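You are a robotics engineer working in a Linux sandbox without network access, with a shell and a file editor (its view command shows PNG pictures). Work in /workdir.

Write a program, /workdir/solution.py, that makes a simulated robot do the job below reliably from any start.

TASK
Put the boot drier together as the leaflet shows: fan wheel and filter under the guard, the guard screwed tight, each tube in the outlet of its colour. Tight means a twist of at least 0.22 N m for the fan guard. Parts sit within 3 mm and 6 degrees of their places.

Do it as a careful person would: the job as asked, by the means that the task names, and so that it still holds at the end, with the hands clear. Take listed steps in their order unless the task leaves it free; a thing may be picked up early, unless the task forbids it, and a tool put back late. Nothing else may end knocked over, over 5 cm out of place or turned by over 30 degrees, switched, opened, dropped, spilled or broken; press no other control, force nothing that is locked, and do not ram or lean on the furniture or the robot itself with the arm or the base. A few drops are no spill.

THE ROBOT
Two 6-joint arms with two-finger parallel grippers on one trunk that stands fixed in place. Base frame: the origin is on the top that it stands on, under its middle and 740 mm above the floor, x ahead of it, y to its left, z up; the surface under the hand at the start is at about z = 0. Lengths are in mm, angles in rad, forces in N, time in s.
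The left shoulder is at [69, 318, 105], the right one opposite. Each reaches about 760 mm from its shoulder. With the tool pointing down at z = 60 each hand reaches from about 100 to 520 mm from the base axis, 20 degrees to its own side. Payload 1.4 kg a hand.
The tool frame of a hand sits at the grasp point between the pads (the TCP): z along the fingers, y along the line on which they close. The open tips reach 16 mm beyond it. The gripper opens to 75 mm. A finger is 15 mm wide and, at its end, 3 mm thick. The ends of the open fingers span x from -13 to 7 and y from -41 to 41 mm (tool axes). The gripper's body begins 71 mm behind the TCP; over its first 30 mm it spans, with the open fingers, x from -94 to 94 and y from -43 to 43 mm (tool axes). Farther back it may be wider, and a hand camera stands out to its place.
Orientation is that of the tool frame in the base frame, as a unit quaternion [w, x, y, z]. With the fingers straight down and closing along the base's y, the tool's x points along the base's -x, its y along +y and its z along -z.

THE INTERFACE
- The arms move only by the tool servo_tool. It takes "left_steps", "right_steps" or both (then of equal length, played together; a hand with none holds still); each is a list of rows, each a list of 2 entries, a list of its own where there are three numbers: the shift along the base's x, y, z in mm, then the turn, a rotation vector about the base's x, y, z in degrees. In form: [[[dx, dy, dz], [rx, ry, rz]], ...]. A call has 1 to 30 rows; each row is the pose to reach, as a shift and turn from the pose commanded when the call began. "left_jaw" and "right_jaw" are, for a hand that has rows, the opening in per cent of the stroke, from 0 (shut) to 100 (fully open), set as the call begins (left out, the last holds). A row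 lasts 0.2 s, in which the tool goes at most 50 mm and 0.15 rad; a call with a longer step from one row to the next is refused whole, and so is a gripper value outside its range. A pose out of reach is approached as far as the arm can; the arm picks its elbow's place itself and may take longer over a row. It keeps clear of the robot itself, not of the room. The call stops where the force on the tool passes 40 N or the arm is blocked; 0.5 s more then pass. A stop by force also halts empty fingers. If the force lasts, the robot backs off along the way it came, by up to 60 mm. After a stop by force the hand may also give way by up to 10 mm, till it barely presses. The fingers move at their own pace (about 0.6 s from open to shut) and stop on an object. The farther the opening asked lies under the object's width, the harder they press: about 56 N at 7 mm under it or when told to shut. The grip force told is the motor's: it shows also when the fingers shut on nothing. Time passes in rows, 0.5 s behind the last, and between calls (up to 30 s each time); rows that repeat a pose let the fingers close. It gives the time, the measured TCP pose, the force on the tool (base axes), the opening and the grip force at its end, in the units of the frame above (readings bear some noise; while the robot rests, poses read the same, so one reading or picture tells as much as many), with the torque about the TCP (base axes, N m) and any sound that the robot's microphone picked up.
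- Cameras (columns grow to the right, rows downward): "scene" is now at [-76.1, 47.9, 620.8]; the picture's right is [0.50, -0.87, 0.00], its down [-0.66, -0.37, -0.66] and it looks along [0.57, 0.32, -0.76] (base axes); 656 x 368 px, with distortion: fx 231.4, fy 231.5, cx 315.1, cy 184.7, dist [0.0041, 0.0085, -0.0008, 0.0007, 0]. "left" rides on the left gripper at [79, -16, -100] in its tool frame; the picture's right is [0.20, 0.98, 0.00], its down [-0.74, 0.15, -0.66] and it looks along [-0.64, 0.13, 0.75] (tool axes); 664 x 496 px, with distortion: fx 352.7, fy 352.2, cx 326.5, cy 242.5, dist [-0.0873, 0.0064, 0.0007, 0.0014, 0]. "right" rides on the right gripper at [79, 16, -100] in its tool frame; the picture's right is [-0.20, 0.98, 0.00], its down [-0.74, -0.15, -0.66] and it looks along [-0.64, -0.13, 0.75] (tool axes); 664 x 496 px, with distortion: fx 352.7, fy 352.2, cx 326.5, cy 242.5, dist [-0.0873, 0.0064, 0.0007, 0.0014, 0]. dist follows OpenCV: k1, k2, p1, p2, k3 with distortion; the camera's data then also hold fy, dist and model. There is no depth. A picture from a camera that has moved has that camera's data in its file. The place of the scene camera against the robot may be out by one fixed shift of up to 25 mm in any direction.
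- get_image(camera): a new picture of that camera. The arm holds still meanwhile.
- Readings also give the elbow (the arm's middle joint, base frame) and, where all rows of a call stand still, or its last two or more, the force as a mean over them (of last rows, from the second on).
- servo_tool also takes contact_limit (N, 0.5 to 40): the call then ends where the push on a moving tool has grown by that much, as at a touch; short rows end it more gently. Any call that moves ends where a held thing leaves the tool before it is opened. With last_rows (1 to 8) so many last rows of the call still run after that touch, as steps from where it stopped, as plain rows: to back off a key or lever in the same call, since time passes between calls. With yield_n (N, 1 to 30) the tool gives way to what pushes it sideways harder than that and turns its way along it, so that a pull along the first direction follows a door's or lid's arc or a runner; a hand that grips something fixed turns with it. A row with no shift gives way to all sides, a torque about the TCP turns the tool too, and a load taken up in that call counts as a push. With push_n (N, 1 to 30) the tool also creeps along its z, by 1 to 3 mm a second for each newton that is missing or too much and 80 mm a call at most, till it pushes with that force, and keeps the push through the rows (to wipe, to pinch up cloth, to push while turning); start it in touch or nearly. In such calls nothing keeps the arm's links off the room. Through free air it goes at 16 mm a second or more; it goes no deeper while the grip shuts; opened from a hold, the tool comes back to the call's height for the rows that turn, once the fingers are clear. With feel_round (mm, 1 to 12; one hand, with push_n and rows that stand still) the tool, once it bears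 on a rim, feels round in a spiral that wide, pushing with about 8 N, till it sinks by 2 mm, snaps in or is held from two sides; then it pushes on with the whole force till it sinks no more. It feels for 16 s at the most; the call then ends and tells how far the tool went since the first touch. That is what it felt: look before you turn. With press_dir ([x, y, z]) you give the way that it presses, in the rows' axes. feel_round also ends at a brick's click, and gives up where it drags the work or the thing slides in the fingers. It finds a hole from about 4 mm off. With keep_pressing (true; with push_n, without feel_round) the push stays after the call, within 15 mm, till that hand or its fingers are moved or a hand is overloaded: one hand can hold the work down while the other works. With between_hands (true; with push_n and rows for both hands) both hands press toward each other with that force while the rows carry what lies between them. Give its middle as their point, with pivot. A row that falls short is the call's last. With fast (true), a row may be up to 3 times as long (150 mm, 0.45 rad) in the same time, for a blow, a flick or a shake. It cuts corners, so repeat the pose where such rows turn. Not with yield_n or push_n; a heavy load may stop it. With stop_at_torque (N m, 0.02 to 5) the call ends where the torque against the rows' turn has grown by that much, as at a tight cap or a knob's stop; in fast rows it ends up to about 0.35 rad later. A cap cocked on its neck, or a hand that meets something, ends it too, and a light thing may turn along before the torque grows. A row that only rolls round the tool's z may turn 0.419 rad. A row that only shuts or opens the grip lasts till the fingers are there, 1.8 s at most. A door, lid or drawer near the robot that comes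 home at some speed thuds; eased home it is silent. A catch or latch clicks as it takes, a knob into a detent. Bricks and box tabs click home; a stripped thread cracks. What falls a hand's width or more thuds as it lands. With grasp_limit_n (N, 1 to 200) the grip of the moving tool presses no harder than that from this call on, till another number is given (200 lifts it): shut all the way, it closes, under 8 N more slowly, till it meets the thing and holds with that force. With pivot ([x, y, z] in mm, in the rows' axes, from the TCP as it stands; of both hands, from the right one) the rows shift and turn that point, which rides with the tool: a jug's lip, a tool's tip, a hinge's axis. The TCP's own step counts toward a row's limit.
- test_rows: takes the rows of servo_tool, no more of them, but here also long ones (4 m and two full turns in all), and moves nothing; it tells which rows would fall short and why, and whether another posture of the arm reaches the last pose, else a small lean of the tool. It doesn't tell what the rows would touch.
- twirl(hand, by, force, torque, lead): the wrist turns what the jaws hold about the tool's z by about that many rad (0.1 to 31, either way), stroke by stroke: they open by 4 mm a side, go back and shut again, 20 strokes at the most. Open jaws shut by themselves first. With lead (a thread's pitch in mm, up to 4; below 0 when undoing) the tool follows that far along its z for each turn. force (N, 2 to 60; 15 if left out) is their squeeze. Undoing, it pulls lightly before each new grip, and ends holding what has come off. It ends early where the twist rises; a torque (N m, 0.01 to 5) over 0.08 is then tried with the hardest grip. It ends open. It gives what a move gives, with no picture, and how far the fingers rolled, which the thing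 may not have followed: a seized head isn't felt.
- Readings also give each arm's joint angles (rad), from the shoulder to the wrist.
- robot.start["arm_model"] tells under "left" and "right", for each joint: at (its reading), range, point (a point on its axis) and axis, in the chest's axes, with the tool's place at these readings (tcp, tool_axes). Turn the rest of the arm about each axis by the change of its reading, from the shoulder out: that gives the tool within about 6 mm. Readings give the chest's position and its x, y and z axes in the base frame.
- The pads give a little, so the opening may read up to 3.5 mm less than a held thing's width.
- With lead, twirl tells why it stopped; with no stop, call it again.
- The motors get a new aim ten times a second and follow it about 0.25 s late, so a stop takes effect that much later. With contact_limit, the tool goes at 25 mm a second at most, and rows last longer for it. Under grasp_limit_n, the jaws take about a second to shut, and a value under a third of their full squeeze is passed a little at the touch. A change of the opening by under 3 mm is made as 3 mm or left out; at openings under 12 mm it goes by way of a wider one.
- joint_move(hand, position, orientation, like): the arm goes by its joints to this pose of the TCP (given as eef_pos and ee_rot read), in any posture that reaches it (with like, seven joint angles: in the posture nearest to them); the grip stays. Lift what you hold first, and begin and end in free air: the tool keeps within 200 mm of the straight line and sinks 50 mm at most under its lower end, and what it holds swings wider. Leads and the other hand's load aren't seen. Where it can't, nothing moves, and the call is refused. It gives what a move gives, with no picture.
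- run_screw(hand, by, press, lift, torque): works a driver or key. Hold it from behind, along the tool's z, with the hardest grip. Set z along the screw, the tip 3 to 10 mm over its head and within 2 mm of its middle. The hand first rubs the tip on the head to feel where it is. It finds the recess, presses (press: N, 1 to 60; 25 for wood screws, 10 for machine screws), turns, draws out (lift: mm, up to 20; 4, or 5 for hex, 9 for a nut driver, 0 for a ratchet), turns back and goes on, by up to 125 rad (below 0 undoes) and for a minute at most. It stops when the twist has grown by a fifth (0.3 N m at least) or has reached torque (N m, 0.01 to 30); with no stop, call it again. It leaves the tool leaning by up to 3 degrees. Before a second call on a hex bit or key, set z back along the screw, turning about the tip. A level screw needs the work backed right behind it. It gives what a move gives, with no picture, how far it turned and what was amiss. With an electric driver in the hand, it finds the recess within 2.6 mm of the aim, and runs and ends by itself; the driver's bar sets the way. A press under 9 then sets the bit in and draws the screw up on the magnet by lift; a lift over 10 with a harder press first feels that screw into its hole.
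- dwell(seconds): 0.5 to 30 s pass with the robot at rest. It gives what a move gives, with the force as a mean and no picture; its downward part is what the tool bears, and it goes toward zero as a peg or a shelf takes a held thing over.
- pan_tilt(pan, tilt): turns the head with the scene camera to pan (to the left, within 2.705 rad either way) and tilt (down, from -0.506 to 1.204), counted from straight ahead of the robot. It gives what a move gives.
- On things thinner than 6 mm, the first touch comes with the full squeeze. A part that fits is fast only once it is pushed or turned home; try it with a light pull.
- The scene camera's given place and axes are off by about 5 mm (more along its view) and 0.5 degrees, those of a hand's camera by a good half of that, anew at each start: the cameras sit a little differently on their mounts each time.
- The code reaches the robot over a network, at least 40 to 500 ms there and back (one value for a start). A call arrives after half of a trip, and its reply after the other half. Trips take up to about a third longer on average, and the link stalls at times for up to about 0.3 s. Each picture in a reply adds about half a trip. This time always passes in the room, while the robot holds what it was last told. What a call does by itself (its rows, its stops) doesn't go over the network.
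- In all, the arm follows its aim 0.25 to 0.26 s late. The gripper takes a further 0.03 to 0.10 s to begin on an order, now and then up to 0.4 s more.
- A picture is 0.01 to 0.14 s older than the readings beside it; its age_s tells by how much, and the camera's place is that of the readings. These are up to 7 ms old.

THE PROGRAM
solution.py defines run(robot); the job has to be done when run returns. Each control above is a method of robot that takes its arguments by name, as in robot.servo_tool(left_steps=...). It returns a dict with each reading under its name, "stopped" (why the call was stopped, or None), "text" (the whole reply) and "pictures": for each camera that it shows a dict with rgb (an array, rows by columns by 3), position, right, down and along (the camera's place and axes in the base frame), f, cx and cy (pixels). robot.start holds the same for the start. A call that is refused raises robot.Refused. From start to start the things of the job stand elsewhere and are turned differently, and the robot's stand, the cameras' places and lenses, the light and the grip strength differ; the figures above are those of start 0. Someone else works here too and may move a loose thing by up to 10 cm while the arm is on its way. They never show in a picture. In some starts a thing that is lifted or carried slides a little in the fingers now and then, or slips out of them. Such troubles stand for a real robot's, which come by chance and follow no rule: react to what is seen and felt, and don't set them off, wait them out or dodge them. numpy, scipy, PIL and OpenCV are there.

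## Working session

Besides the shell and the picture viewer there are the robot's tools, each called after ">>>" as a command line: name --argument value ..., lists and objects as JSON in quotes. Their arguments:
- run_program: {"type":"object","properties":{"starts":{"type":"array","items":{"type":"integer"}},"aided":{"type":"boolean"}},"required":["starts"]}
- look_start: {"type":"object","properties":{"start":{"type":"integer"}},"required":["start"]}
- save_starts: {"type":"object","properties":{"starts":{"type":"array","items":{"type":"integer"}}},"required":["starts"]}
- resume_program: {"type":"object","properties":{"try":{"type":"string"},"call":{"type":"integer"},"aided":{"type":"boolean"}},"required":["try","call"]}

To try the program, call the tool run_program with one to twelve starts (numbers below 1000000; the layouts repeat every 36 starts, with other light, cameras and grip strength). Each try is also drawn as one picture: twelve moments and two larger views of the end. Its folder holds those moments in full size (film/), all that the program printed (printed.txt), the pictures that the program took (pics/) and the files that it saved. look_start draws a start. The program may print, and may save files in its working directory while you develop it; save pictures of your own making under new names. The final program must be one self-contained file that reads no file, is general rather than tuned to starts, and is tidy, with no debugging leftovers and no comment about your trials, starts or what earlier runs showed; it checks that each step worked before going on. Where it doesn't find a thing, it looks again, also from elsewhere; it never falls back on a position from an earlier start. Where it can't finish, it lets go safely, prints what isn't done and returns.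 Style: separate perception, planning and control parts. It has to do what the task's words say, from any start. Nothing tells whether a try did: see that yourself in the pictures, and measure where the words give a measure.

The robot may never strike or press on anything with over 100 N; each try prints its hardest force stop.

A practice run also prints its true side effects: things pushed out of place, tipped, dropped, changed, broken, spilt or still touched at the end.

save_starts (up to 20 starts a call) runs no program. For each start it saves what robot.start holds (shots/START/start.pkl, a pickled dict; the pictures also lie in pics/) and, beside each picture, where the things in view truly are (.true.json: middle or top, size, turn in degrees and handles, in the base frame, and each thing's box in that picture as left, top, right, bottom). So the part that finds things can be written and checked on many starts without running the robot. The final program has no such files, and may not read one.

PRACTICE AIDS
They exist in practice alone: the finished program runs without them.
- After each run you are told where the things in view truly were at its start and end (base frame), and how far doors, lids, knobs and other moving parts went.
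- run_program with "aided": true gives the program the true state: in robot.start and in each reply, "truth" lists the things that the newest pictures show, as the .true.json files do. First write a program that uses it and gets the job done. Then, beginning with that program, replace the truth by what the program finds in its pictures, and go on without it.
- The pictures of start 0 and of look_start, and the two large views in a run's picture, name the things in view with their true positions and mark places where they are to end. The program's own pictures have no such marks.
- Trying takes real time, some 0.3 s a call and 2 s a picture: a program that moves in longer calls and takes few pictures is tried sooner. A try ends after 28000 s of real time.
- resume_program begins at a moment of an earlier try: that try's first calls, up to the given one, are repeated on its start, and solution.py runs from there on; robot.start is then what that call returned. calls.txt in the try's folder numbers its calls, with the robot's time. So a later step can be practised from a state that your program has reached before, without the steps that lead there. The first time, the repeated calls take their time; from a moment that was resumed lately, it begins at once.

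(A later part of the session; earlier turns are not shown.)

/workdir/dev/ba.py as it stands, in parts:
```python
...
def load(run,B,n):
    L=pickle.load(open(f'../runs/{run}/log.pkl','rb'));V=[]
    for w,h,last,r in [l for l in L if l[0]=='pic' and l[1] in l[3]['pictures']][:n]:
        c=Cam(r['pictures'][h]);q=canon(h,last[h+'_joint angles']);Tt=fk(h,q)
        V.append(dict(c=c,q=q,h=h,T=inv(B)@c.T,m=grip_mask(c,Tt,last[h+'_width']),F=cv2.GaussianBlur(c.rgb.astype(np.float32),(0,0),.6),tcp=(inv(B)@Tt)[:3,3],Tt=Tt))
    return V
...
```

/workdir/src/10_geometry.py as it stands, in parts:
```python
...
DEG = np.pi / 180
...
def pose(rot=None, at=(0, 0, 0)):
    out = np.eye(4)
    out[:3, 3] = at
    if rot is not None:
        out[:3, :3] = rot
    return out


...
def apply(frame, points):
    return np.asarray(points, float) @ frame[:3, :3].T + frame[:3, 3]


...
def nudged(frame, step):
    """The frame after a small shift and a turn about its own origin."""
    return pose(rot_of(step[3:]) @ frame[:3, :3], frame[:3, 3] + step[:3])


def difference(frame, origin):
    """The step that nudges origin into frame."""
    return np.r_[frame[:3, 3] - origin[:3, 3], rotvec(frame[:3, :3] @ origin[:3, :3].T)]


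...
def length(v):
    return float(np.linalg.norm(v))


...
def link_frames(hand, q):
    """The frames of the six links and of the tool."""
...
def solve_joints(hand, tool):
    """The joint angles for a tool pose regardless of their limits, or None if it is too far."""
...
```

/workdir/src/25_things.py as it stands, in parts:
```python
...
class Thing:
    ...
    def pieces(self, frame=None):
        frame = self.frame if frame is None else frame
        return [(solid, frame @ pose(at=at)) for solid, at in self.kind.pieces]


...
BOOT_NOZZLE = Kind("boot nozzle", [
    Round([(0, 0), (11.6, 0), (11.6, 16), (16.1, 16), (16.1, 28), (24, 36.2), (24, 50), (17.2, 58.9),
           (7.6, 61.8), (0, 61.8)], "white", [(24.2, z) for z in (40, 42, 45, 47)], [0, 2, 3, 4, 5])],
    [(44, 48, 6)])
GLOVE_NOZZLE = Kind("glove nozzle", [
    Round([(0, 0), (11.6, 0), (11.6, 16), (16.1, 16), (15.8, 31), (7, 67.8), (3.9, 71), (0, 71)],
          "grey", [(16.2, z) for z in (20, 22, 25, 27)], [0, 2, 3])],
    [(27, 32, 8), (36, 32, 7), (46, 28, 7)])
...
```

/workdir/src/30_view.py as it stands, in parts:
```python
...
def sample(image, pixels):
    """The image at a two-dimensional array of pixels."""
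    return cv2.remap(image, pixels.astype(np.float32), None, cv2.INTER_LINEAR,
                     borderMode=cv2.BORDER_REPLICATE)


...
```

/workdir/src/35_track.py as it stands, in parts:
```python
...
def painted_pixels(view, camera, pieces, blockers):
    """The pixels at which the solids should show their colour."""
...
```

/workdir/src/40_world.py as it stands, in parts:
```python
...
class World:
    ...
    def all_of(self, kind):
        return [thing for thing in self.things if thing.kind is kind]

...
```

```bash
cd /workdir; grep -v "^K" runs/015_start0/notes.txt | grep -iE "sound|crack|stop|reach" | cut -c1-300; cat > dev/kfit.py <<'E'
import ast
exec(open('/workdir/src/10_geometry.py').read())
np.set_printoptions(suppress=True,precision=2,linewidth=200)
for l in open('/workdir/runs/015_start0/notes.txt'):
    if l.startswith('K '):
        v=np.array(ast.literal_eval(l[2:]));q,d,f=v[:6],v[6:12],v[12:]
        F=np.array(link_frames('left',q));ax=F[range(6),:3,[2,1,1,1,0,2]];p=apply(F[6],(0,0,15))
        J=np.cross(ax,p-F[:6,:3,3])/1000
        Fe=np.linalg.solve(J[:3],80*d[:3]);print('z %.0f'%p[2],'d',(d*1000).round(),'F',Fe,f,'tau',(J@Fe)[3:],(J@f)[3:])
E
python dev/kfit.py
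```

```text
18 servo 1r [ 0.  0. -8.]  t 261.00 p [426.2, 464.6, 23.3] F [0.4, 0.4, -0.1] Tz -0.03 w 0.00 g 0.10 stops so far: 1, the hardest at 40 N / stopped in row 1 (left hand): the force on the tool passed its limit at 40 N (the readings are from after the stop); the commanded pose is now the measured one
19 servo 1r [ 0.  0. -8.]  t 262.00 p [427.4, 465.3, 22.2] F [-2.5, -0.6, 4.5] Tz 0.00 w 0.00 g 0.10 stops so far: 1, the hardest at 40 N
20 servo 1r [ 0.  0. -8.]  t 262.90 p [427.8, 465.4, 21.6] F [-4.7, -0.7, 13.6] Tz -0.21 w 0.00 g 1.40 stops so far: 1, the hardest at 40 N
21 servo 8r [ -7.7  -4.6 152.3]  t 265.40 p [418.4, 459.8, 154.1] F [-2.7, -2.5, -3.3] Tz 0.01 w 0.00 g 0.00 stops so far: 1, the hardest at 40 N
22 servo 12r [-118.5 -178.6    2.6] {'left_jaw': 0.0} t 268.30 p [304.0, 286.6, 150.0] F [2.9, -0.7, 0.5] Tz -0.01 w 0.00 g 0.00 left hand out of reach, approached as far as the arm can: row 11 (row 11: joint 4 at its end (1 is at the shoulder); short by 7.0 mm and 0.035 rad) / stops so far: 1, the 
23 servo 6r [  -4.    -5.2 -117.7]  t 270.20 p [302.5, 282.2, 32.7] F [3.1, -2.6, 0.1] Tz 0.01 w 0.00 g 0.00 stops so far: 1, the hardest at 40 N
24 servo 1r [ 0.  0. -8.]  t 271.20 p [302.2, 282.3, 24.5] F [-0.9, 0.9, 0.3] Tz 0.00 w 0.00 g 0.10 stops so far: 1, the hardest at 40 N
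25 servo 1r [ 0.  0. -8.]  t 272.20 p [302.5, 281.8, 23.2] F [0.4, -0.5, 5.4] Tz -0.06 w 0.00 g 0.00 stops so far: 1, the hardest at 40 N
26 servo 1r [ 0.  0. -8.]  t 273.10 p [303.6, 283.1, 22.2] F [0.1, -1.5, 9.3] Tz -0.10 w 0.00 g 0.10 stops so far: 1, the hardest at 40 N
27 servo 1r [ 0.  0. -8.]  t 274.10 p [304.0, 283.1, 21.5] F [-0.9, -1.4, 13.8] Tz -0.16 w 0.00 g 0.00 stops so far: 1, the hardest at 40 N
28 servo 1r [ 0.  0. -8.]  t 275.00 p [304.2, 283.8, 21.1] F [-3.4, -2.8, 17.4] Tz -0.31 w 0.00 g 0.20 stops so far: 1, the hardest at 40 N
29 servo 1r [ 0.  0. -8.]  t 276.00 p [304.7, 284.4, 20.4] F [-5.5, -3.1, 22.5] Tz -0.48 w 0.00 g 0.00 stops so far: 1, the hardest at 40 N
30 servo 1r [ 0.  0. -8.]  t 276.90 p [304.5, 284.9, 19.2] F [-6.3, -5.2, 27.1] Tz -0.56 w 0.00 g 0.10 stops so far: 1, the hardest at 40 N
31 servo 10r [ -2.5  -0.8 185.6]  t 279.70 p [299.1, 281.8, 139.8] F [-0.5, 0.6, -1.0] Tz -0.04 w 0.00 g 0.10 left hand out of reach, approached as far as the arm can: row 10 (row 10: joint 4 at its end (1 is at the shoulder); short by 20.0 mm and 0.0 rad) / stops so far: 1, the hardest at 40 N
32 servo 13r [ 0.9 16.8 22.5] {'left_jaw': 0.0} t 281.60 p [280.9, 288.9, 131.9] F [0.8, -0.8, 0.7] Tz 0.02 w 0.00 g 0.20 left hand out of reach, approached as far as the arm can: row 6 (row 6: joint 4 at its end (1 is at the shoulder); short by 4.0 mm and 0.122 rad) / stops so far: 1, the hardest a
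33 servo 11r [ 19.1   9.7 -99.6]  t 284.50 p [299.6, 299.4, 34.6] F [-1.7, -0.4, 0.8] Tz 0.00 w 0.00 g 0.00 stops so far: 1, the hardest at 40 N
34 servo 1r [ 0.  0. -8.]  t 285.50 p [300.3, 299.4, 25.9] F [0.4, 0.4, 1.6] Tz 0.01 w 0.00 g 0.10 stops so far: 1, the hardest at 40 N
35 servo 1r [ 0.  0. -8.]  t 286.40 p [300.4, 300.0, 17.7] F [-3.0, -1.1, 1.1] Tz 0.03 w 0.00 g 0.10 stops so far: 1, the hardest at 40 N
36 servo 1r [ 0.  0. -8.]  t 287.40 p [300.3, 300.0, 13.5] F [2.1, 2.0, 4.0] Tz -0.05 w 0.00 g 0.20 stops so far: 1, the hardest at 40 N
37 servo 1r [ 0.  0. -8.]  t 288.30 p [300.5, 299.4, 12.5] F [0.0, 2.8, 8.7] Tz -0.07 w 0.00 g 0.10 stops so far: 1, the hardest at 40 N
38 servo 1r [ 0.  0. -8.]  t 289.30 p [300.8, 299.9, 11.5] F [2.0, 4.5, 12.5] Tz -0.06 w 0.00 g 0.00 stops so far: 1, the hardest at 40 N
39 servo 1r [ 0.  0. -8.]  t 290.20 p [300.7, 299.8, 11.0] F [0.1, 6.3, 16.8] Tz -0.08 w 0.00 g 0.20 stops so far: 1, the hardest at 40 N
40 servo 1r [ 0.  0. -8.]  t 291.20 p [300.5, 299.8, 10.4] F [-1.1, 9.3, 20.8] Tz -0.07 w 0.00 g 0.20 stops so far: 1, the hardest at 40 N
41 servo 10r [  0.4  -0.8 183.7]  t 293.90 p [300.5, 297.3, 150.5] F [0.0, 0.0, -1.0] Tz 0.02 w 0.00 g 0.10 left hand out of reach, approached as far as the arm can: row 10 (row 10: joint 4 at its end (1 is at the shoulder); short by 9.0 mm and 0.0 rad) / stops so far: 1, the hardest at 40 N
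42 servo 21r [ -0.5 -17.9  10.1] {'left_jaw': 0.0} t 295.20 p [294.7, 292.3, 150.9] F [1.5, 0.1, 0.5] Tz -0.03 w 0.00 g 0.00 left hand out of reach, approached as far as the arm can: row 3 (row 3: joint 4 at its end (1 is at the shoulder); short by 7.0 mm and 0.14 rad) / stops so far: 1, the hardest
43 servo 25r [   5.3  -12.9 -120.3]  t 301.00 p [295.2, 280.6, 36.5] F [-2.6, 2.2, 4.0] Tz -0.16 w 0.00 g 0.20 left hand out of reach, approached as far as the arm can: row 25 (row 25: joint 6 at its end (1 is at the shoulder); short by 4.0 mm and 0.052 rad) / stops so far: 1, the hardest at 40 N
44 servo 1r [ 0.  0. -8.]  t 302.00 p [296.0, 280.7, 35.9] F [-1.7, 2.0, 11.5] Tz -0.14 w 0.00 g 0.10 stops so far: 1, the hardest at 40 N
45 servo 1r [ 0.  0. -8.]  t 303.00 p [296.1, 279.6, 35.3] F [-1.2, 2.7, 15.3] Tz -0.25 w 0.00 g 0.10 stops so far: 1, the hardest at 40 N
46 servo 1r [ 0.  0. -8.]  t 303.90 p [296.2, 279.6, 34.5] F [-1.7, 3.7, 23.4] Tz -0.29 w 0.00 g 0.00 stops so far: 1, the hardest at 40 N
47 servo 1r [ 0.  0. -8.]  t 304.90 p [294.4, 280.1, 30.9] F [-0.8, 3.5, 26.6] Tz -0.31 w 0.00 g 0.10 stops so far: 1, the hardest at 40 N
48 servo 1r [ 0.  0. -8.]  t 305.80 p [293.3, 280.3, 28.5] F [-3.3, 6.1, 30.8] Tz -0.40 w 0.00 g 0.00 stops so far: 1, the hardest at 40 N
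49 servo 1r [ 0.  0. -8.]  t 306.80 p [293.5, 279.9, 26.6] F [-4.0, 9.9, 37.9] Tz -0.44 w 0.00 g 0.10 stops so far: 1, the hardest at 40 N
50 servo 1r [ 0.  0. -8.]  t 307.80 p [287.8, 281.2, 33.2] F [-0.5, 0.4, 1.6] Tz -0.06 w 0.00 g 0.20 stops so far: 2, the hardest at 44 N / stopped in row 1 (left hand): the force on the tool passed its limit at 44 N (the readings are from after the stop); the commanded pose is now the measured one
51 servo 7r [ 12.2  -1.8 127.4]  t 309.40 p [299.6, 280.9, 87.9] F [0.0, 0.9, -1.3] Tz 0.02 w 0.00 g 0.00 left hand out of reach, approached as far as the arm can: row 4 (row 4: joint 6 at its end (1 is at the shoulder); short by 10.0 mm and 0.017 rad) / stops so far: 2, the hardest at 44 N
z 15 d [ 2.  2.  4. -7. -2. -2.] F [-0.93  0.11 -0.25] [-3.4 -2.2  2.1] tau [ 0.18 -0.08  0.  ] [ 0.52  0.26 -0.1 ]
z 13 d [ -2. -13.   0.  -1.  -2.  -4.] F [-3.08 -1.7   3.52] [-0.2  0.7  2.5] tau [ 0.19  0.25 -0.07] [-0.41 -0.03  0.03]
z 12 d [  2. -29.  -8.  11.   6.  -5.] F [-5.24 -1.87  7.33] [-4.8 -0.1  7. ] tau [-0.02  0.32 -0.08] [-0.23  0.03 -0.  ]
z 12 d [  5. -44. -11.   8.  14.  -8.] F [-8.4  -2.55 11.16] [-9.3 -3.3 12.8] tau [-0.06  0.42 -0.1 ] [-0.09  0.57 -0.13]
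z 14 d [0. 0. 0. 0. 0. 0.] F [-0.  0. -0.] [ 0.4  0.4 -0.1] tau [0. 0. 0.] [-0.09 -0.05  0.02]
z 13 d [ -0. -18.  -2.   4.  -0.   0.] F [-4.17 -1.86  4.86] [-2.5 -0.6  4.5] tau [ 0.08  0.3  -0.08] [-0.26  0.15 -0.02]
z 13 d [ -1. -40. -12.  33.  -0.   1.] F [-6.75 -3.09 10.01] [-4.7 -0.7 13.6] tau [-0.21  0.58 -0.12] [-1.36  0.42 -0.01]
z 12 d [-0. -1.  2. -1.  0. -0.] F [-0.69 -0.01  0.55] [-0.9  0.9  0.3] tau [0.2  0.01 0.01] [ 0.29 -0.08  0.04]
z 11 d [ -2. -15. -10.  22.  -1.  -2.] F [-0.01 -0.69  5.63] [ 0.4 -0.5  5.4] tau [ 0.49 -0.34  0.12] [ 0.4  -0.38  0.12]
z 10 d [ -4. -30. -18.  42. -16.  -9.] F [-0.5  -1.33 11.53] [ 0.1 -1.5  9.3] tau [ 1.11 -0.7   0.25] [ 0.75 -0.54  0.19]
z 9 d [-12. -46. -26.  66. -31. -14.] F [-1.93 -3.8  17.68] [-0.9 -1.4 13.8] tau [ 1.77 -0.77  0.33] [ 1.39 -0.87  0.31]
z 9 d [-13. -62. -35.  93. -37. -13.] F [-1.98 -4.26 23.83] [-3.4 -2.8 17.4] tau [ 2.34 -1.24  0.48] [ 2.13 -0.79  0.36]
z 9 d [-20. -79. -40. 115. -54. -16.] F [-4.38 -6.41 31.01] [-5.5 -3.1 22.5] tau [ 3.31 -1.42  0.61] [ 2.99 -1.06  0.5 ]
z 7 d [-24. -94. -46. 140. -62. -17.] F [-5.58 -7.54 37.34] [-6.3 -5.2 27.1] tau [ 4.07 -1.76  0.76] [ 3.42 -1.13  0.56]
z 14 d [-1.  4. -2. -2.  0. -1.] F [ 1.19 -0.28 -1.83] [0.4 0.4 1.6] tau [-0.39 -0.03  0.04] [ 0.03  0.1  -0.03]
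z 5 d [ 2.  4. -1. -4.  0.  1.] F [ 0.79  0.47 -1.8 ] [-3.  -1.1  1.1] tau [-0.36 -0.16  0.06] [ 0.81  0.05 -0.07]
z 1 d [ 1. -3. -9. 13. -0.  1.] F [2.03 0.33 0.18] [2.1 2.  4. ] tau [-0.43  0.11  0.01] [-0.22  0.18 -0.03]
z 0 d [  3. -19. -18.  36.   7.  -0.] F [1.49 1.07 6.6 ] [0.  2.8 8.7] tau [ 0.2   0.5  -0.13] [ 0.58  0.32 -0.12]
z -1 d [ 15. -33. -26.  61.  22.  -1.] F [ 0.21  4.87 11.81] [ 2.   4.5 12.5] tau [ 0.66  0.33 -0.13] [ 0.38  0.57 -0.16]
z -1 d [ 17. -49. -37.  91.  26.   0.] F [ 0.33  5.56 18.07] [ 0.1  6.3 16.8] tau [ 1.15  0.79 -0.27] [ 1.03  0.56 -0.21]
z -2 d [ 25. -62. -47. 122.  37.  -5.] F [ 0.1   8.27 22.87] [-1.1  9.3 20.8] tau [ 1.47  0.85 -0.31] [ 1.44  0.44 -0.22]
z 25 d [  1. -13. -18.  28.  -2.  -0.] F [2.39 0.11 4.22] [-1.7  2.  11.5] tau [-0.27 -0.56 -0.1 ] [ 1.2  -1.04  0.09]
z 24 d [ -2. -24. -38.  62.   1.  -1.] F [ 5.22 -0.87  7.65] [-1.2  2.7 15.3] tau [-0.77 -0.93 -0.23] [ 1.37 -1.47  0.07]
z 23 d [ -2. -39. -54.  92.   1.  -1.] F [ 6.3  -0.85 13.01] [-1.7  3.7 23.4] tau [-0.7  -1.45 -0.27] [ 2.03 -2.2   0.1 ]
z 20 d [  0. -50. -62. 118.   5.   2.] F [ 6.45 -0.1  17.31] [-0.8  3.5 26.6] tau [-0.39 -1.89 -0.26] [ 2.05 -2.48  0.07]
z 17 d [  8. -69. -71. 140.  17.  19.] F [ 5.29  2.62 25.85] [-3.3  6.1 30.8] tau [ 0.59 -2.78 -0.19] [ 3.06 -2.92  0.21]
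z 15 d [ 12. -83. -85. 167.  23.  27.] F [ 6.68  3.82 31.02] [-4.   9.9 37.9] tau [ 0.69 -3.43 -0.23] [ 3.97 -3.92  0.27]
z 22 d [0. 0. 0. 0. 0. 0.] F [-0.  0. -0.] [-0.5  0.4  1.6] tau [0. 0. 0.] [ 0.25 -0.13  0.03]
```

```bash
cd /workdir; cat dev/plan_t.py; cat dev/lib.py; cat dev/shp.py; cat > dev/t.py <<'E'
import sys
sys.argv=['x','012','379','377','315','349']
exec(open('/workdir/dev/replay.py').read().split("if 'notes'")[0])
for n,v,pcs in _SHOTS:
    for t in A.world.all_of(BOOT_NOZZLE)+A.world.all_of(GLOVE_NOZZLE):
        px=painted_pixels(v,v.frame,t.pieces(),pcs)
        if len(px)>10:
            l=np.log((sample(v.smooth,px[None])[0]+8)/(v.table_colour+8));print(n,t.kind.name,v.table_colour,np.percentile(np.c_[l[:,0]-l[:,1],l[:,2]-l[:,1],l[:,1]],[15,50,85],axis=0).T.round(2).tolist())
E
python dev/t.py 2>&1 | tail -12
```

```text
from lib import *
class R: pass
note=print
for s in eval(sys.argv[1]):
    t0=time.time();r=R();r.start=pickle.load(open(f'../shots/{s}/start.pkl','rb'))
    A=Assembly(r);w=A.world;w.survey(w.scene_view(r.start['pictures']['scene']))
    tr=[t for f in glob.glob(f'../shots/{s}/pics/*.true.json') for t in json.load(open(f))['things']]
    g=[t for t in tr if t['name']=='air filter'][0];sh=np.r_[g['centre'][:2]-w.all_of(FILTER)[0].foot[:2],0]
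    for t in w.things:
        t.frame=shifted(t.frame,sh);w.belief.enter(t,np.full(6,8 if t.kind is LEAFLET else .5))
    lf=[(w.all_of(LEAFLET)[0].foot[:2]-t['centre'][:2]).round() for t in tr if t['name']=='leaflet'][:1]
    h=min(HANDS,key=lambda h:length(w.base.foot-arm_foot(h)));P=Planner(w,h);base=w.base
    seats=[Seat(WHEEL, base, WELL_AT, WELL_TOP, DECK),Seat(FILTER, base, WELL_AT, WELL_TOP, WELL_TOP - 4),Seat(GUARD, base, WELL_AT, WELL_TOP + 8, WELL_TOP - 4)]+[Seat(POT, base, at, SOCKET_TOP, DECK) for at in SOCKETS_AT]+[Seat(GLOVE_TUBE, base, at, OUTLET_TOP, DECK) for at in GLOVE_OUTLETS_AT]+[Seat(BOOT_TUBE, base, at, OUTLET_TOP, DECK) for at in BOOT_OUTLETS_AT]
    out=[]
    for seat in seats:
        ps=[p for p in w.all_of(seat.kind) if p not in w.family(base)]
        if not ps: out.append('?');continue
        gs=[g for g in (P.grasp(p,seat) for p in ps) if g]
        if not gs: out.append(seat.kind.name+' NONE');p=ps[0]
        else:
            g=min(gs,key=lambda g:g.cost);p=g.part;out.append(f"{180-lean(g.in_part)/DEG:.0f}/{g.in_part[2,3]:.0f}/{g.cost:.1f}"+('' if P.posture(backed_off(g.tool,40)) is not None else '!'))
        p.frame,p.carrier=seat.frame(seat.home),seat.host
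        if seat.kind in(GLOVE_TUBE,BOOT_TUBE): seats.append(Seat(GLOVE_NOZZLE if seat.kind is GLOVE_TUBE else BOOT_NOZZLE,p,(0,0),seat.kind.height,seat.kind.height-16))
    print(s,h,f'{time.time()-t0:.0f}s',lf,[k.name for k in w.unfound()],' '.join(out))
import glob,pickle,json,time,sys
exec(compile(''.join(open(f).read() for f in sorted(glob.glob('/workdir/src/[1-8]*.py'))),'sol','exec'))
from scipy.optimize import least_squares
np.set_printoptions(suppress=True,linewidth=170,precision=2)
def show(view,pixels,box=None,S=440,turn=True,gamma=.7):
    if box is None:
        lo,hi=pixels.min(0),pixels.max(0);c=(lo+hi)/2;h=(hi-lo).max()/2+12
    else: c,h=np.array(box[:2]),box[2]
    k=S/(2*h);M=np.array([[k,0,S/2-k*c[0]],[0,k,S/2-k*c[1]]])
    im=cv2.warpAffine(view.rgb,M,(S,S),flags=cv2.INTER_CUBIC);im=(255*(im/255.)**gamma).astype(np.uint8)
    for u in pixels@M[:,:2].T+M[:,2]: cv2.circle(im,tuple(np.round(u*8).astype(int).tolist()),8,(255,0,255),-1,cv2.LINE_AA,3)
    return im[::-1,::-1].copy() if turn else im
def sheet(ims,cols,f='/workdir/pics/a.png'):
    ims=list(ims)
    while len(ims)%cols: ims.append(ims[0]*0)
    cv2.imwrite(f,np.vstack([np.hstack(ims[i:i+cols]) for i in range(0,len(ims),cols)])[...,::-1])
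from lib import *
from scipy.spatial import cKDTree
def fitshape(make,g,views,minz=-1,pr=1.,fixed=()):
    g=np.array(g,float);g0=g.copy();ng=len(g);C=[c.copy() for v,c in views];tt=np.zeros((len(C),3))
    for w in (3,3,2.5,2,2,2,1.5,1.5):
        S=[[(s,pose()) for s in make(g+.15*e)] for e in np.vstack([0*g,np.eye(ng)])]
        H=np.zeros((ng+3*len(C),)*2);b=np.zeros(len(H));rs=[]
        for j,(v,_) in enumerate(views):
            c=shifted(C[j],tt[j]);o=Outline(v,c,S[0],S[0]);k=o.points[:,2]>minz;u,n,P=o.pixels[k],o.normals[k],o.points[k]
            d,ct=v.edges_near(u,n,w);J=[]
            for s in S[1:]:
                PP=np.vstack([x.outline(c[:3,3],.15)[0] for x,_ in s]);dd,i=cKDTree(PP).query(P);J.append(np.where(dd<1,((v.project(PP[i],c)-u)*n).sum(1)/.15,0))
            J=np.array(J+[((v.project(P-.1*e,c)-u)*n).sum(1)/.1 for e in np.eye(3)]).T
            W=(ct>.05)/(1+(3*d/w)**2);ix=np.r_[:ng,ng+3*j:ng+3*j+3];H[np.ix_(ix,ix)]+=J.T@(J*W[:,None]);b[ix]+=J.T@(W*d);rs.append(np.median(abs(d)))
        p=np.r_[np.full(ng,pr),np.full(3*len(C),5.)];p[list(fixed)]=1e6
        x=np.linalg.solve(H+np.diag(p),b-p*np.r_[g-g0,tt.ravel()]);g+=x[:ng];tt+=x[ng:].reshape(-1,3)
    print(g,np.round(rs,2),tt.mean(0));return [show(v,Outline(v,shifted(c,t),S[0],S[0]).pixels) for (v,c),t in zip(views[:2],tt)]
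if __name__=='__main__':
    h='right';L=[l for l in pickle.load(open('../runs/005_start4/log.pkl','rb')) if l[0]=='pic']
    V=[View(l[3]['pictures'][h]) for l in L];obs=pickle.load(open('obs.pkl','rb'))
    def vs(k,n=6): return [(V[i],c) for _,i,u,c in sorted(obs[k],key=lambda x:x[0])[:n]]
    def wheel(g):
        bl=box_corners((6,g[2]),(-g[3],g[3]),(-g[4],g[4]))@rot_x(g[5]*5*DEG).T+UP*g[6]
        return [Round([(g[0],0),(g[1],0),(g[1],20),(g[0],20)],None,[(g[0],20)])]+[Convex(bl@rot_z(k*np.pi/3+g[7]*3*DEG).T) for k in range(6)]
    ims=fitshape(wheel,[3,6.6,21,5,.7,9,4.5,0],vs('fan wheel'))
    ims+=fitshape(lambda g:[Round([(0,0),(12,0),(12,16),(g[0],16),(g[1],g[2]),(g[3],g[4]),(g[5],g[6]),(0,g[6])],None,[(g[0],z) for z in g[7:]])],[16,15.8,33,6,67,3.5,70.5,19.2,21.4,24.4,26.6],vs('glove nozzle'),15.9)
    ims+=fitshape(lambda g:[Round([(0,0),(12,0),(12,16),(g[0],16),(g[0],g[1]),(g[2],g[3]),(g[2],g[4]),(g[5],g[6]),(g[7],g[8]),(0,g[8])],None,[(g[2],z) for z in g[9:]])],[16,27,24,37,50,18,58,8,62,41.5,43,46.3,47.8],vs('boot nozzle')[::-1],15.9)
    ims+=fitshape(lambda g:[Round([(0,0),(g[0],0),(g[0],g[1]),(g[2],g[1]),(g[2],11.4),(g[2]-.6,12),(0,12)],None,[(g[3],g[4])])],[22,4,26,19,12],vs('air filter',10))[:1]
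    ims+=fitshape(lambda g:[Round([(0,0),(g[0],0),(g[0],g[1]),(g[2],g[3]),(0,g[3])])],[29.5,17,28.5,19],vs('fan guard',10))[:1]
    fitshape(lambda g:[Round([(0,0),(g[0]-1,0),(g[0],1),(g[0],g[1]-1),(g[0]-1,g[1]),(0,g[1])],None,[(g[2],g[3])])],[12,30,9,30],vs('charcoal pot',10))
    fitshape(lambda g:[sleeve(g[0],g[1],0,g[2])],[12.5,14.8,70],vs('glove tube',6))
    fitshape(lambda g:[sleeve(g[0],g[1],0,g[2])],[12.5,14.8,100],vs('boot tube',6))
    sheet(ims,4)

calls 380 mishaps ['the boot nozzle is not where it was']
315 boot nozzle [155.  137.1 107.9] [[-0.05, -0.04, -0.01], [0.07, 0.11, 0.13], [-0.06, 0.19, 0.28]]
315 glove nozzle [155.  137.1 107.9] [[-0.04, -0.03, 0.08], [-0.36, 0.1, 0.12], [-0.26, 0.17, 0.26]]
349 boot nozzle [149.7 132.1 104.2] [[-0.05, -0.04, -0.03], [0.1, 0.13, 0.16], [0.08, 0.16, 0.2]]
349 boot nozzle [149.7 132.1 104.2] [[-0.07, -0.06, -0.04], [0.15, 0.18, 0.2], [0.13, 0.17, 0.24]]
377 boot nozzle [150.7 132.8 105.6] [[-0.06, -0.05, -0.01], [0.06, 0.12, 0.14], [0.06, 0.25, 0.39]]
377 boot nozzle [150.7 132.8 105.6] [[-0.06, -0.04, -0.02], [0.07, 0.11, 0.15], [0.07, 0.3, 0.43]]
377 glove nozzle [150.7 132.8 105.6] [[-0.09, -0.07, -0.04], [0.13, 0.2, 0.22], [-0.3, -0.11, -0.02]]
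377 glove nozzle [150.7 132.8 105.6] [[-0.08, -0.06, -0.02], [0.09, 0.18, 0.22], [-0.52, -0.32, -0.13]]
379 boot nozzle [162.8 142.5 112.2] [[-0.08, -0.06, -0.04], [0.11, 0.14, 0.17], [0.17, 0.29, 0.4]]
379 boot nozzle [162.8 142.5 112.2] [[-0.07, -0.05, -0.01], [0.06, 0.11, 0.18], [-0.11, 0.06, 0.22]]
```

```bash
cd /workdir; cat > dev/t.py <<'E'
import pickle
exec(open('/workdir/src/10_geometry.py').read())
np.set_printoptions(suppress=True,precision=1,linewidth=200)
def rt(r,h='left'):
    w,x,y,z=r[h+'_ee_rot'];return pose(Rotation.from_quat([x,y,z,w]).as_matrix(),r[h+'_eef_pos'])
L=pickle.load(open(f'/workdir/runs/012_start0/log.pkl','rb'));aim=rt(L[0][2])
for n,(name,kw,r) in enumerate(L):
    if name=='twirl': aim=rt(r)
    if name=='servo_tool':
        s=np.array(kw['left_steps'][-1]).ravel();s[3:]*=DEG;aim=nudged(aim,s)
        if len(kw['left_steps'])>12 and length(s[:3])>30: d=difference(rt(r),aim);print(n,d[:3],d[3:]/DEG,(solve_joints('left',rt(r))-solve_joints('left',aim))*1000)
E
python dev/t.py
```

```text
2 [ 0.4  1.1 -1.3] [-0.   0.1  0.1] [ 5.   0.8  4.5 -3.9  1.9  3.6]
6 [ 0.3 -0.3 -0.7] [0.3 0.2 0.1] [-4.3  4.  -1.  -0.  -5.8 -4.2]
26 [-0.9  0.2  2.7] [ 0.1 -0.3  0.2] [-1.8 -8.7  1.   2.6 -4.8 -3.4]
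58 [-0.2  1.4  1.7] [-0.1 -0.5  0.1] [  3.6 -10.1   7.7  -5.8   0.6   1.9]
94 [1.  1.1 0.4] [ 0.  -0.6  0.6] [  3.1  -6.8   7.8 -10.5  -2.6  -7.3]
125 [-0.2  2.8 -0.1] [ 0.  -0.3 -0.9] [ 7.3 -4.3  7.4 -7.8  7.8 21.9]
161 [ 1.8  5.6 36.5] [ 0.2  0.  -2. ] [  15.9  -23.3 -121.4  146.     7.    50.6]
179 [ 2.8  2.3 37.9] [ 0.9 -0.1 -2.4] [   0.3   26.  -193.3  159.1    7.    44.3]
187 [ 1.7  5.1 32.8] [ 0.7  0.6 -2.1] [   8.9   37.4 -193.4  164.1    7.9   45.8]
206 [ 3.6  3.5 33.9] [ 0.8  0.7 -1.9] [  -0.6   58.3 -239.3  186.1    1.4   37.1]
217 [ 3.   5.7 36.7] [ 1.  -0.4 -1.7] [  17.   -12.3 -136.4  153.2    9.9   48.6]
238 [ 3.   3.  33.2] [ 1.1  0.7 -1.8] [   1.3   35.  -195.   166.3    5.1   39.7]
251 [ 2.7  4.8 34. ] [ 1.3  0.6 -1.8] [  10.8    4.  -146.7  154.3   10.8   45.8]
276 [ 2.7  2.6 31.3] [ 1.2  1.2 -1.7] [  -0.5   35.9 -193.4  167.7    1.8   39.5]
289 [ 3.2  6.2 36.7] [ 1.4 -0.3 -1.3] [  20.9  -14.2 -138.9  158.1   15.5   47.6]
314 [ 2.7  4.8 36.6] [ 0.3 -0.6 -1.9] [  16.3  -43.  -109.9  151.6   15.    47.9]
326 [ 1.2  2.9 37.8] [ 0.7 -0.5 -2.1] [   4.9   93.6 -317.1  222.     7.7   42.9]
348 [ 4.   4.9 35.4] [ 0.3 -0.3 -1.8] [  14.7  -33.7 -102.2  139.1   10.5   46.4]
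356 [ 1.5  2.9 35.7] [ 0.5  0.1 -2.3] [   9.3   18.4 -163.8  151.3   12.6   48.8]
378 [ 2.9  4.2 34.2] [ 0.5 -0.3 -2. ] [   9.6  -14.4 -116.4  137.7    8.6   45.3]
```

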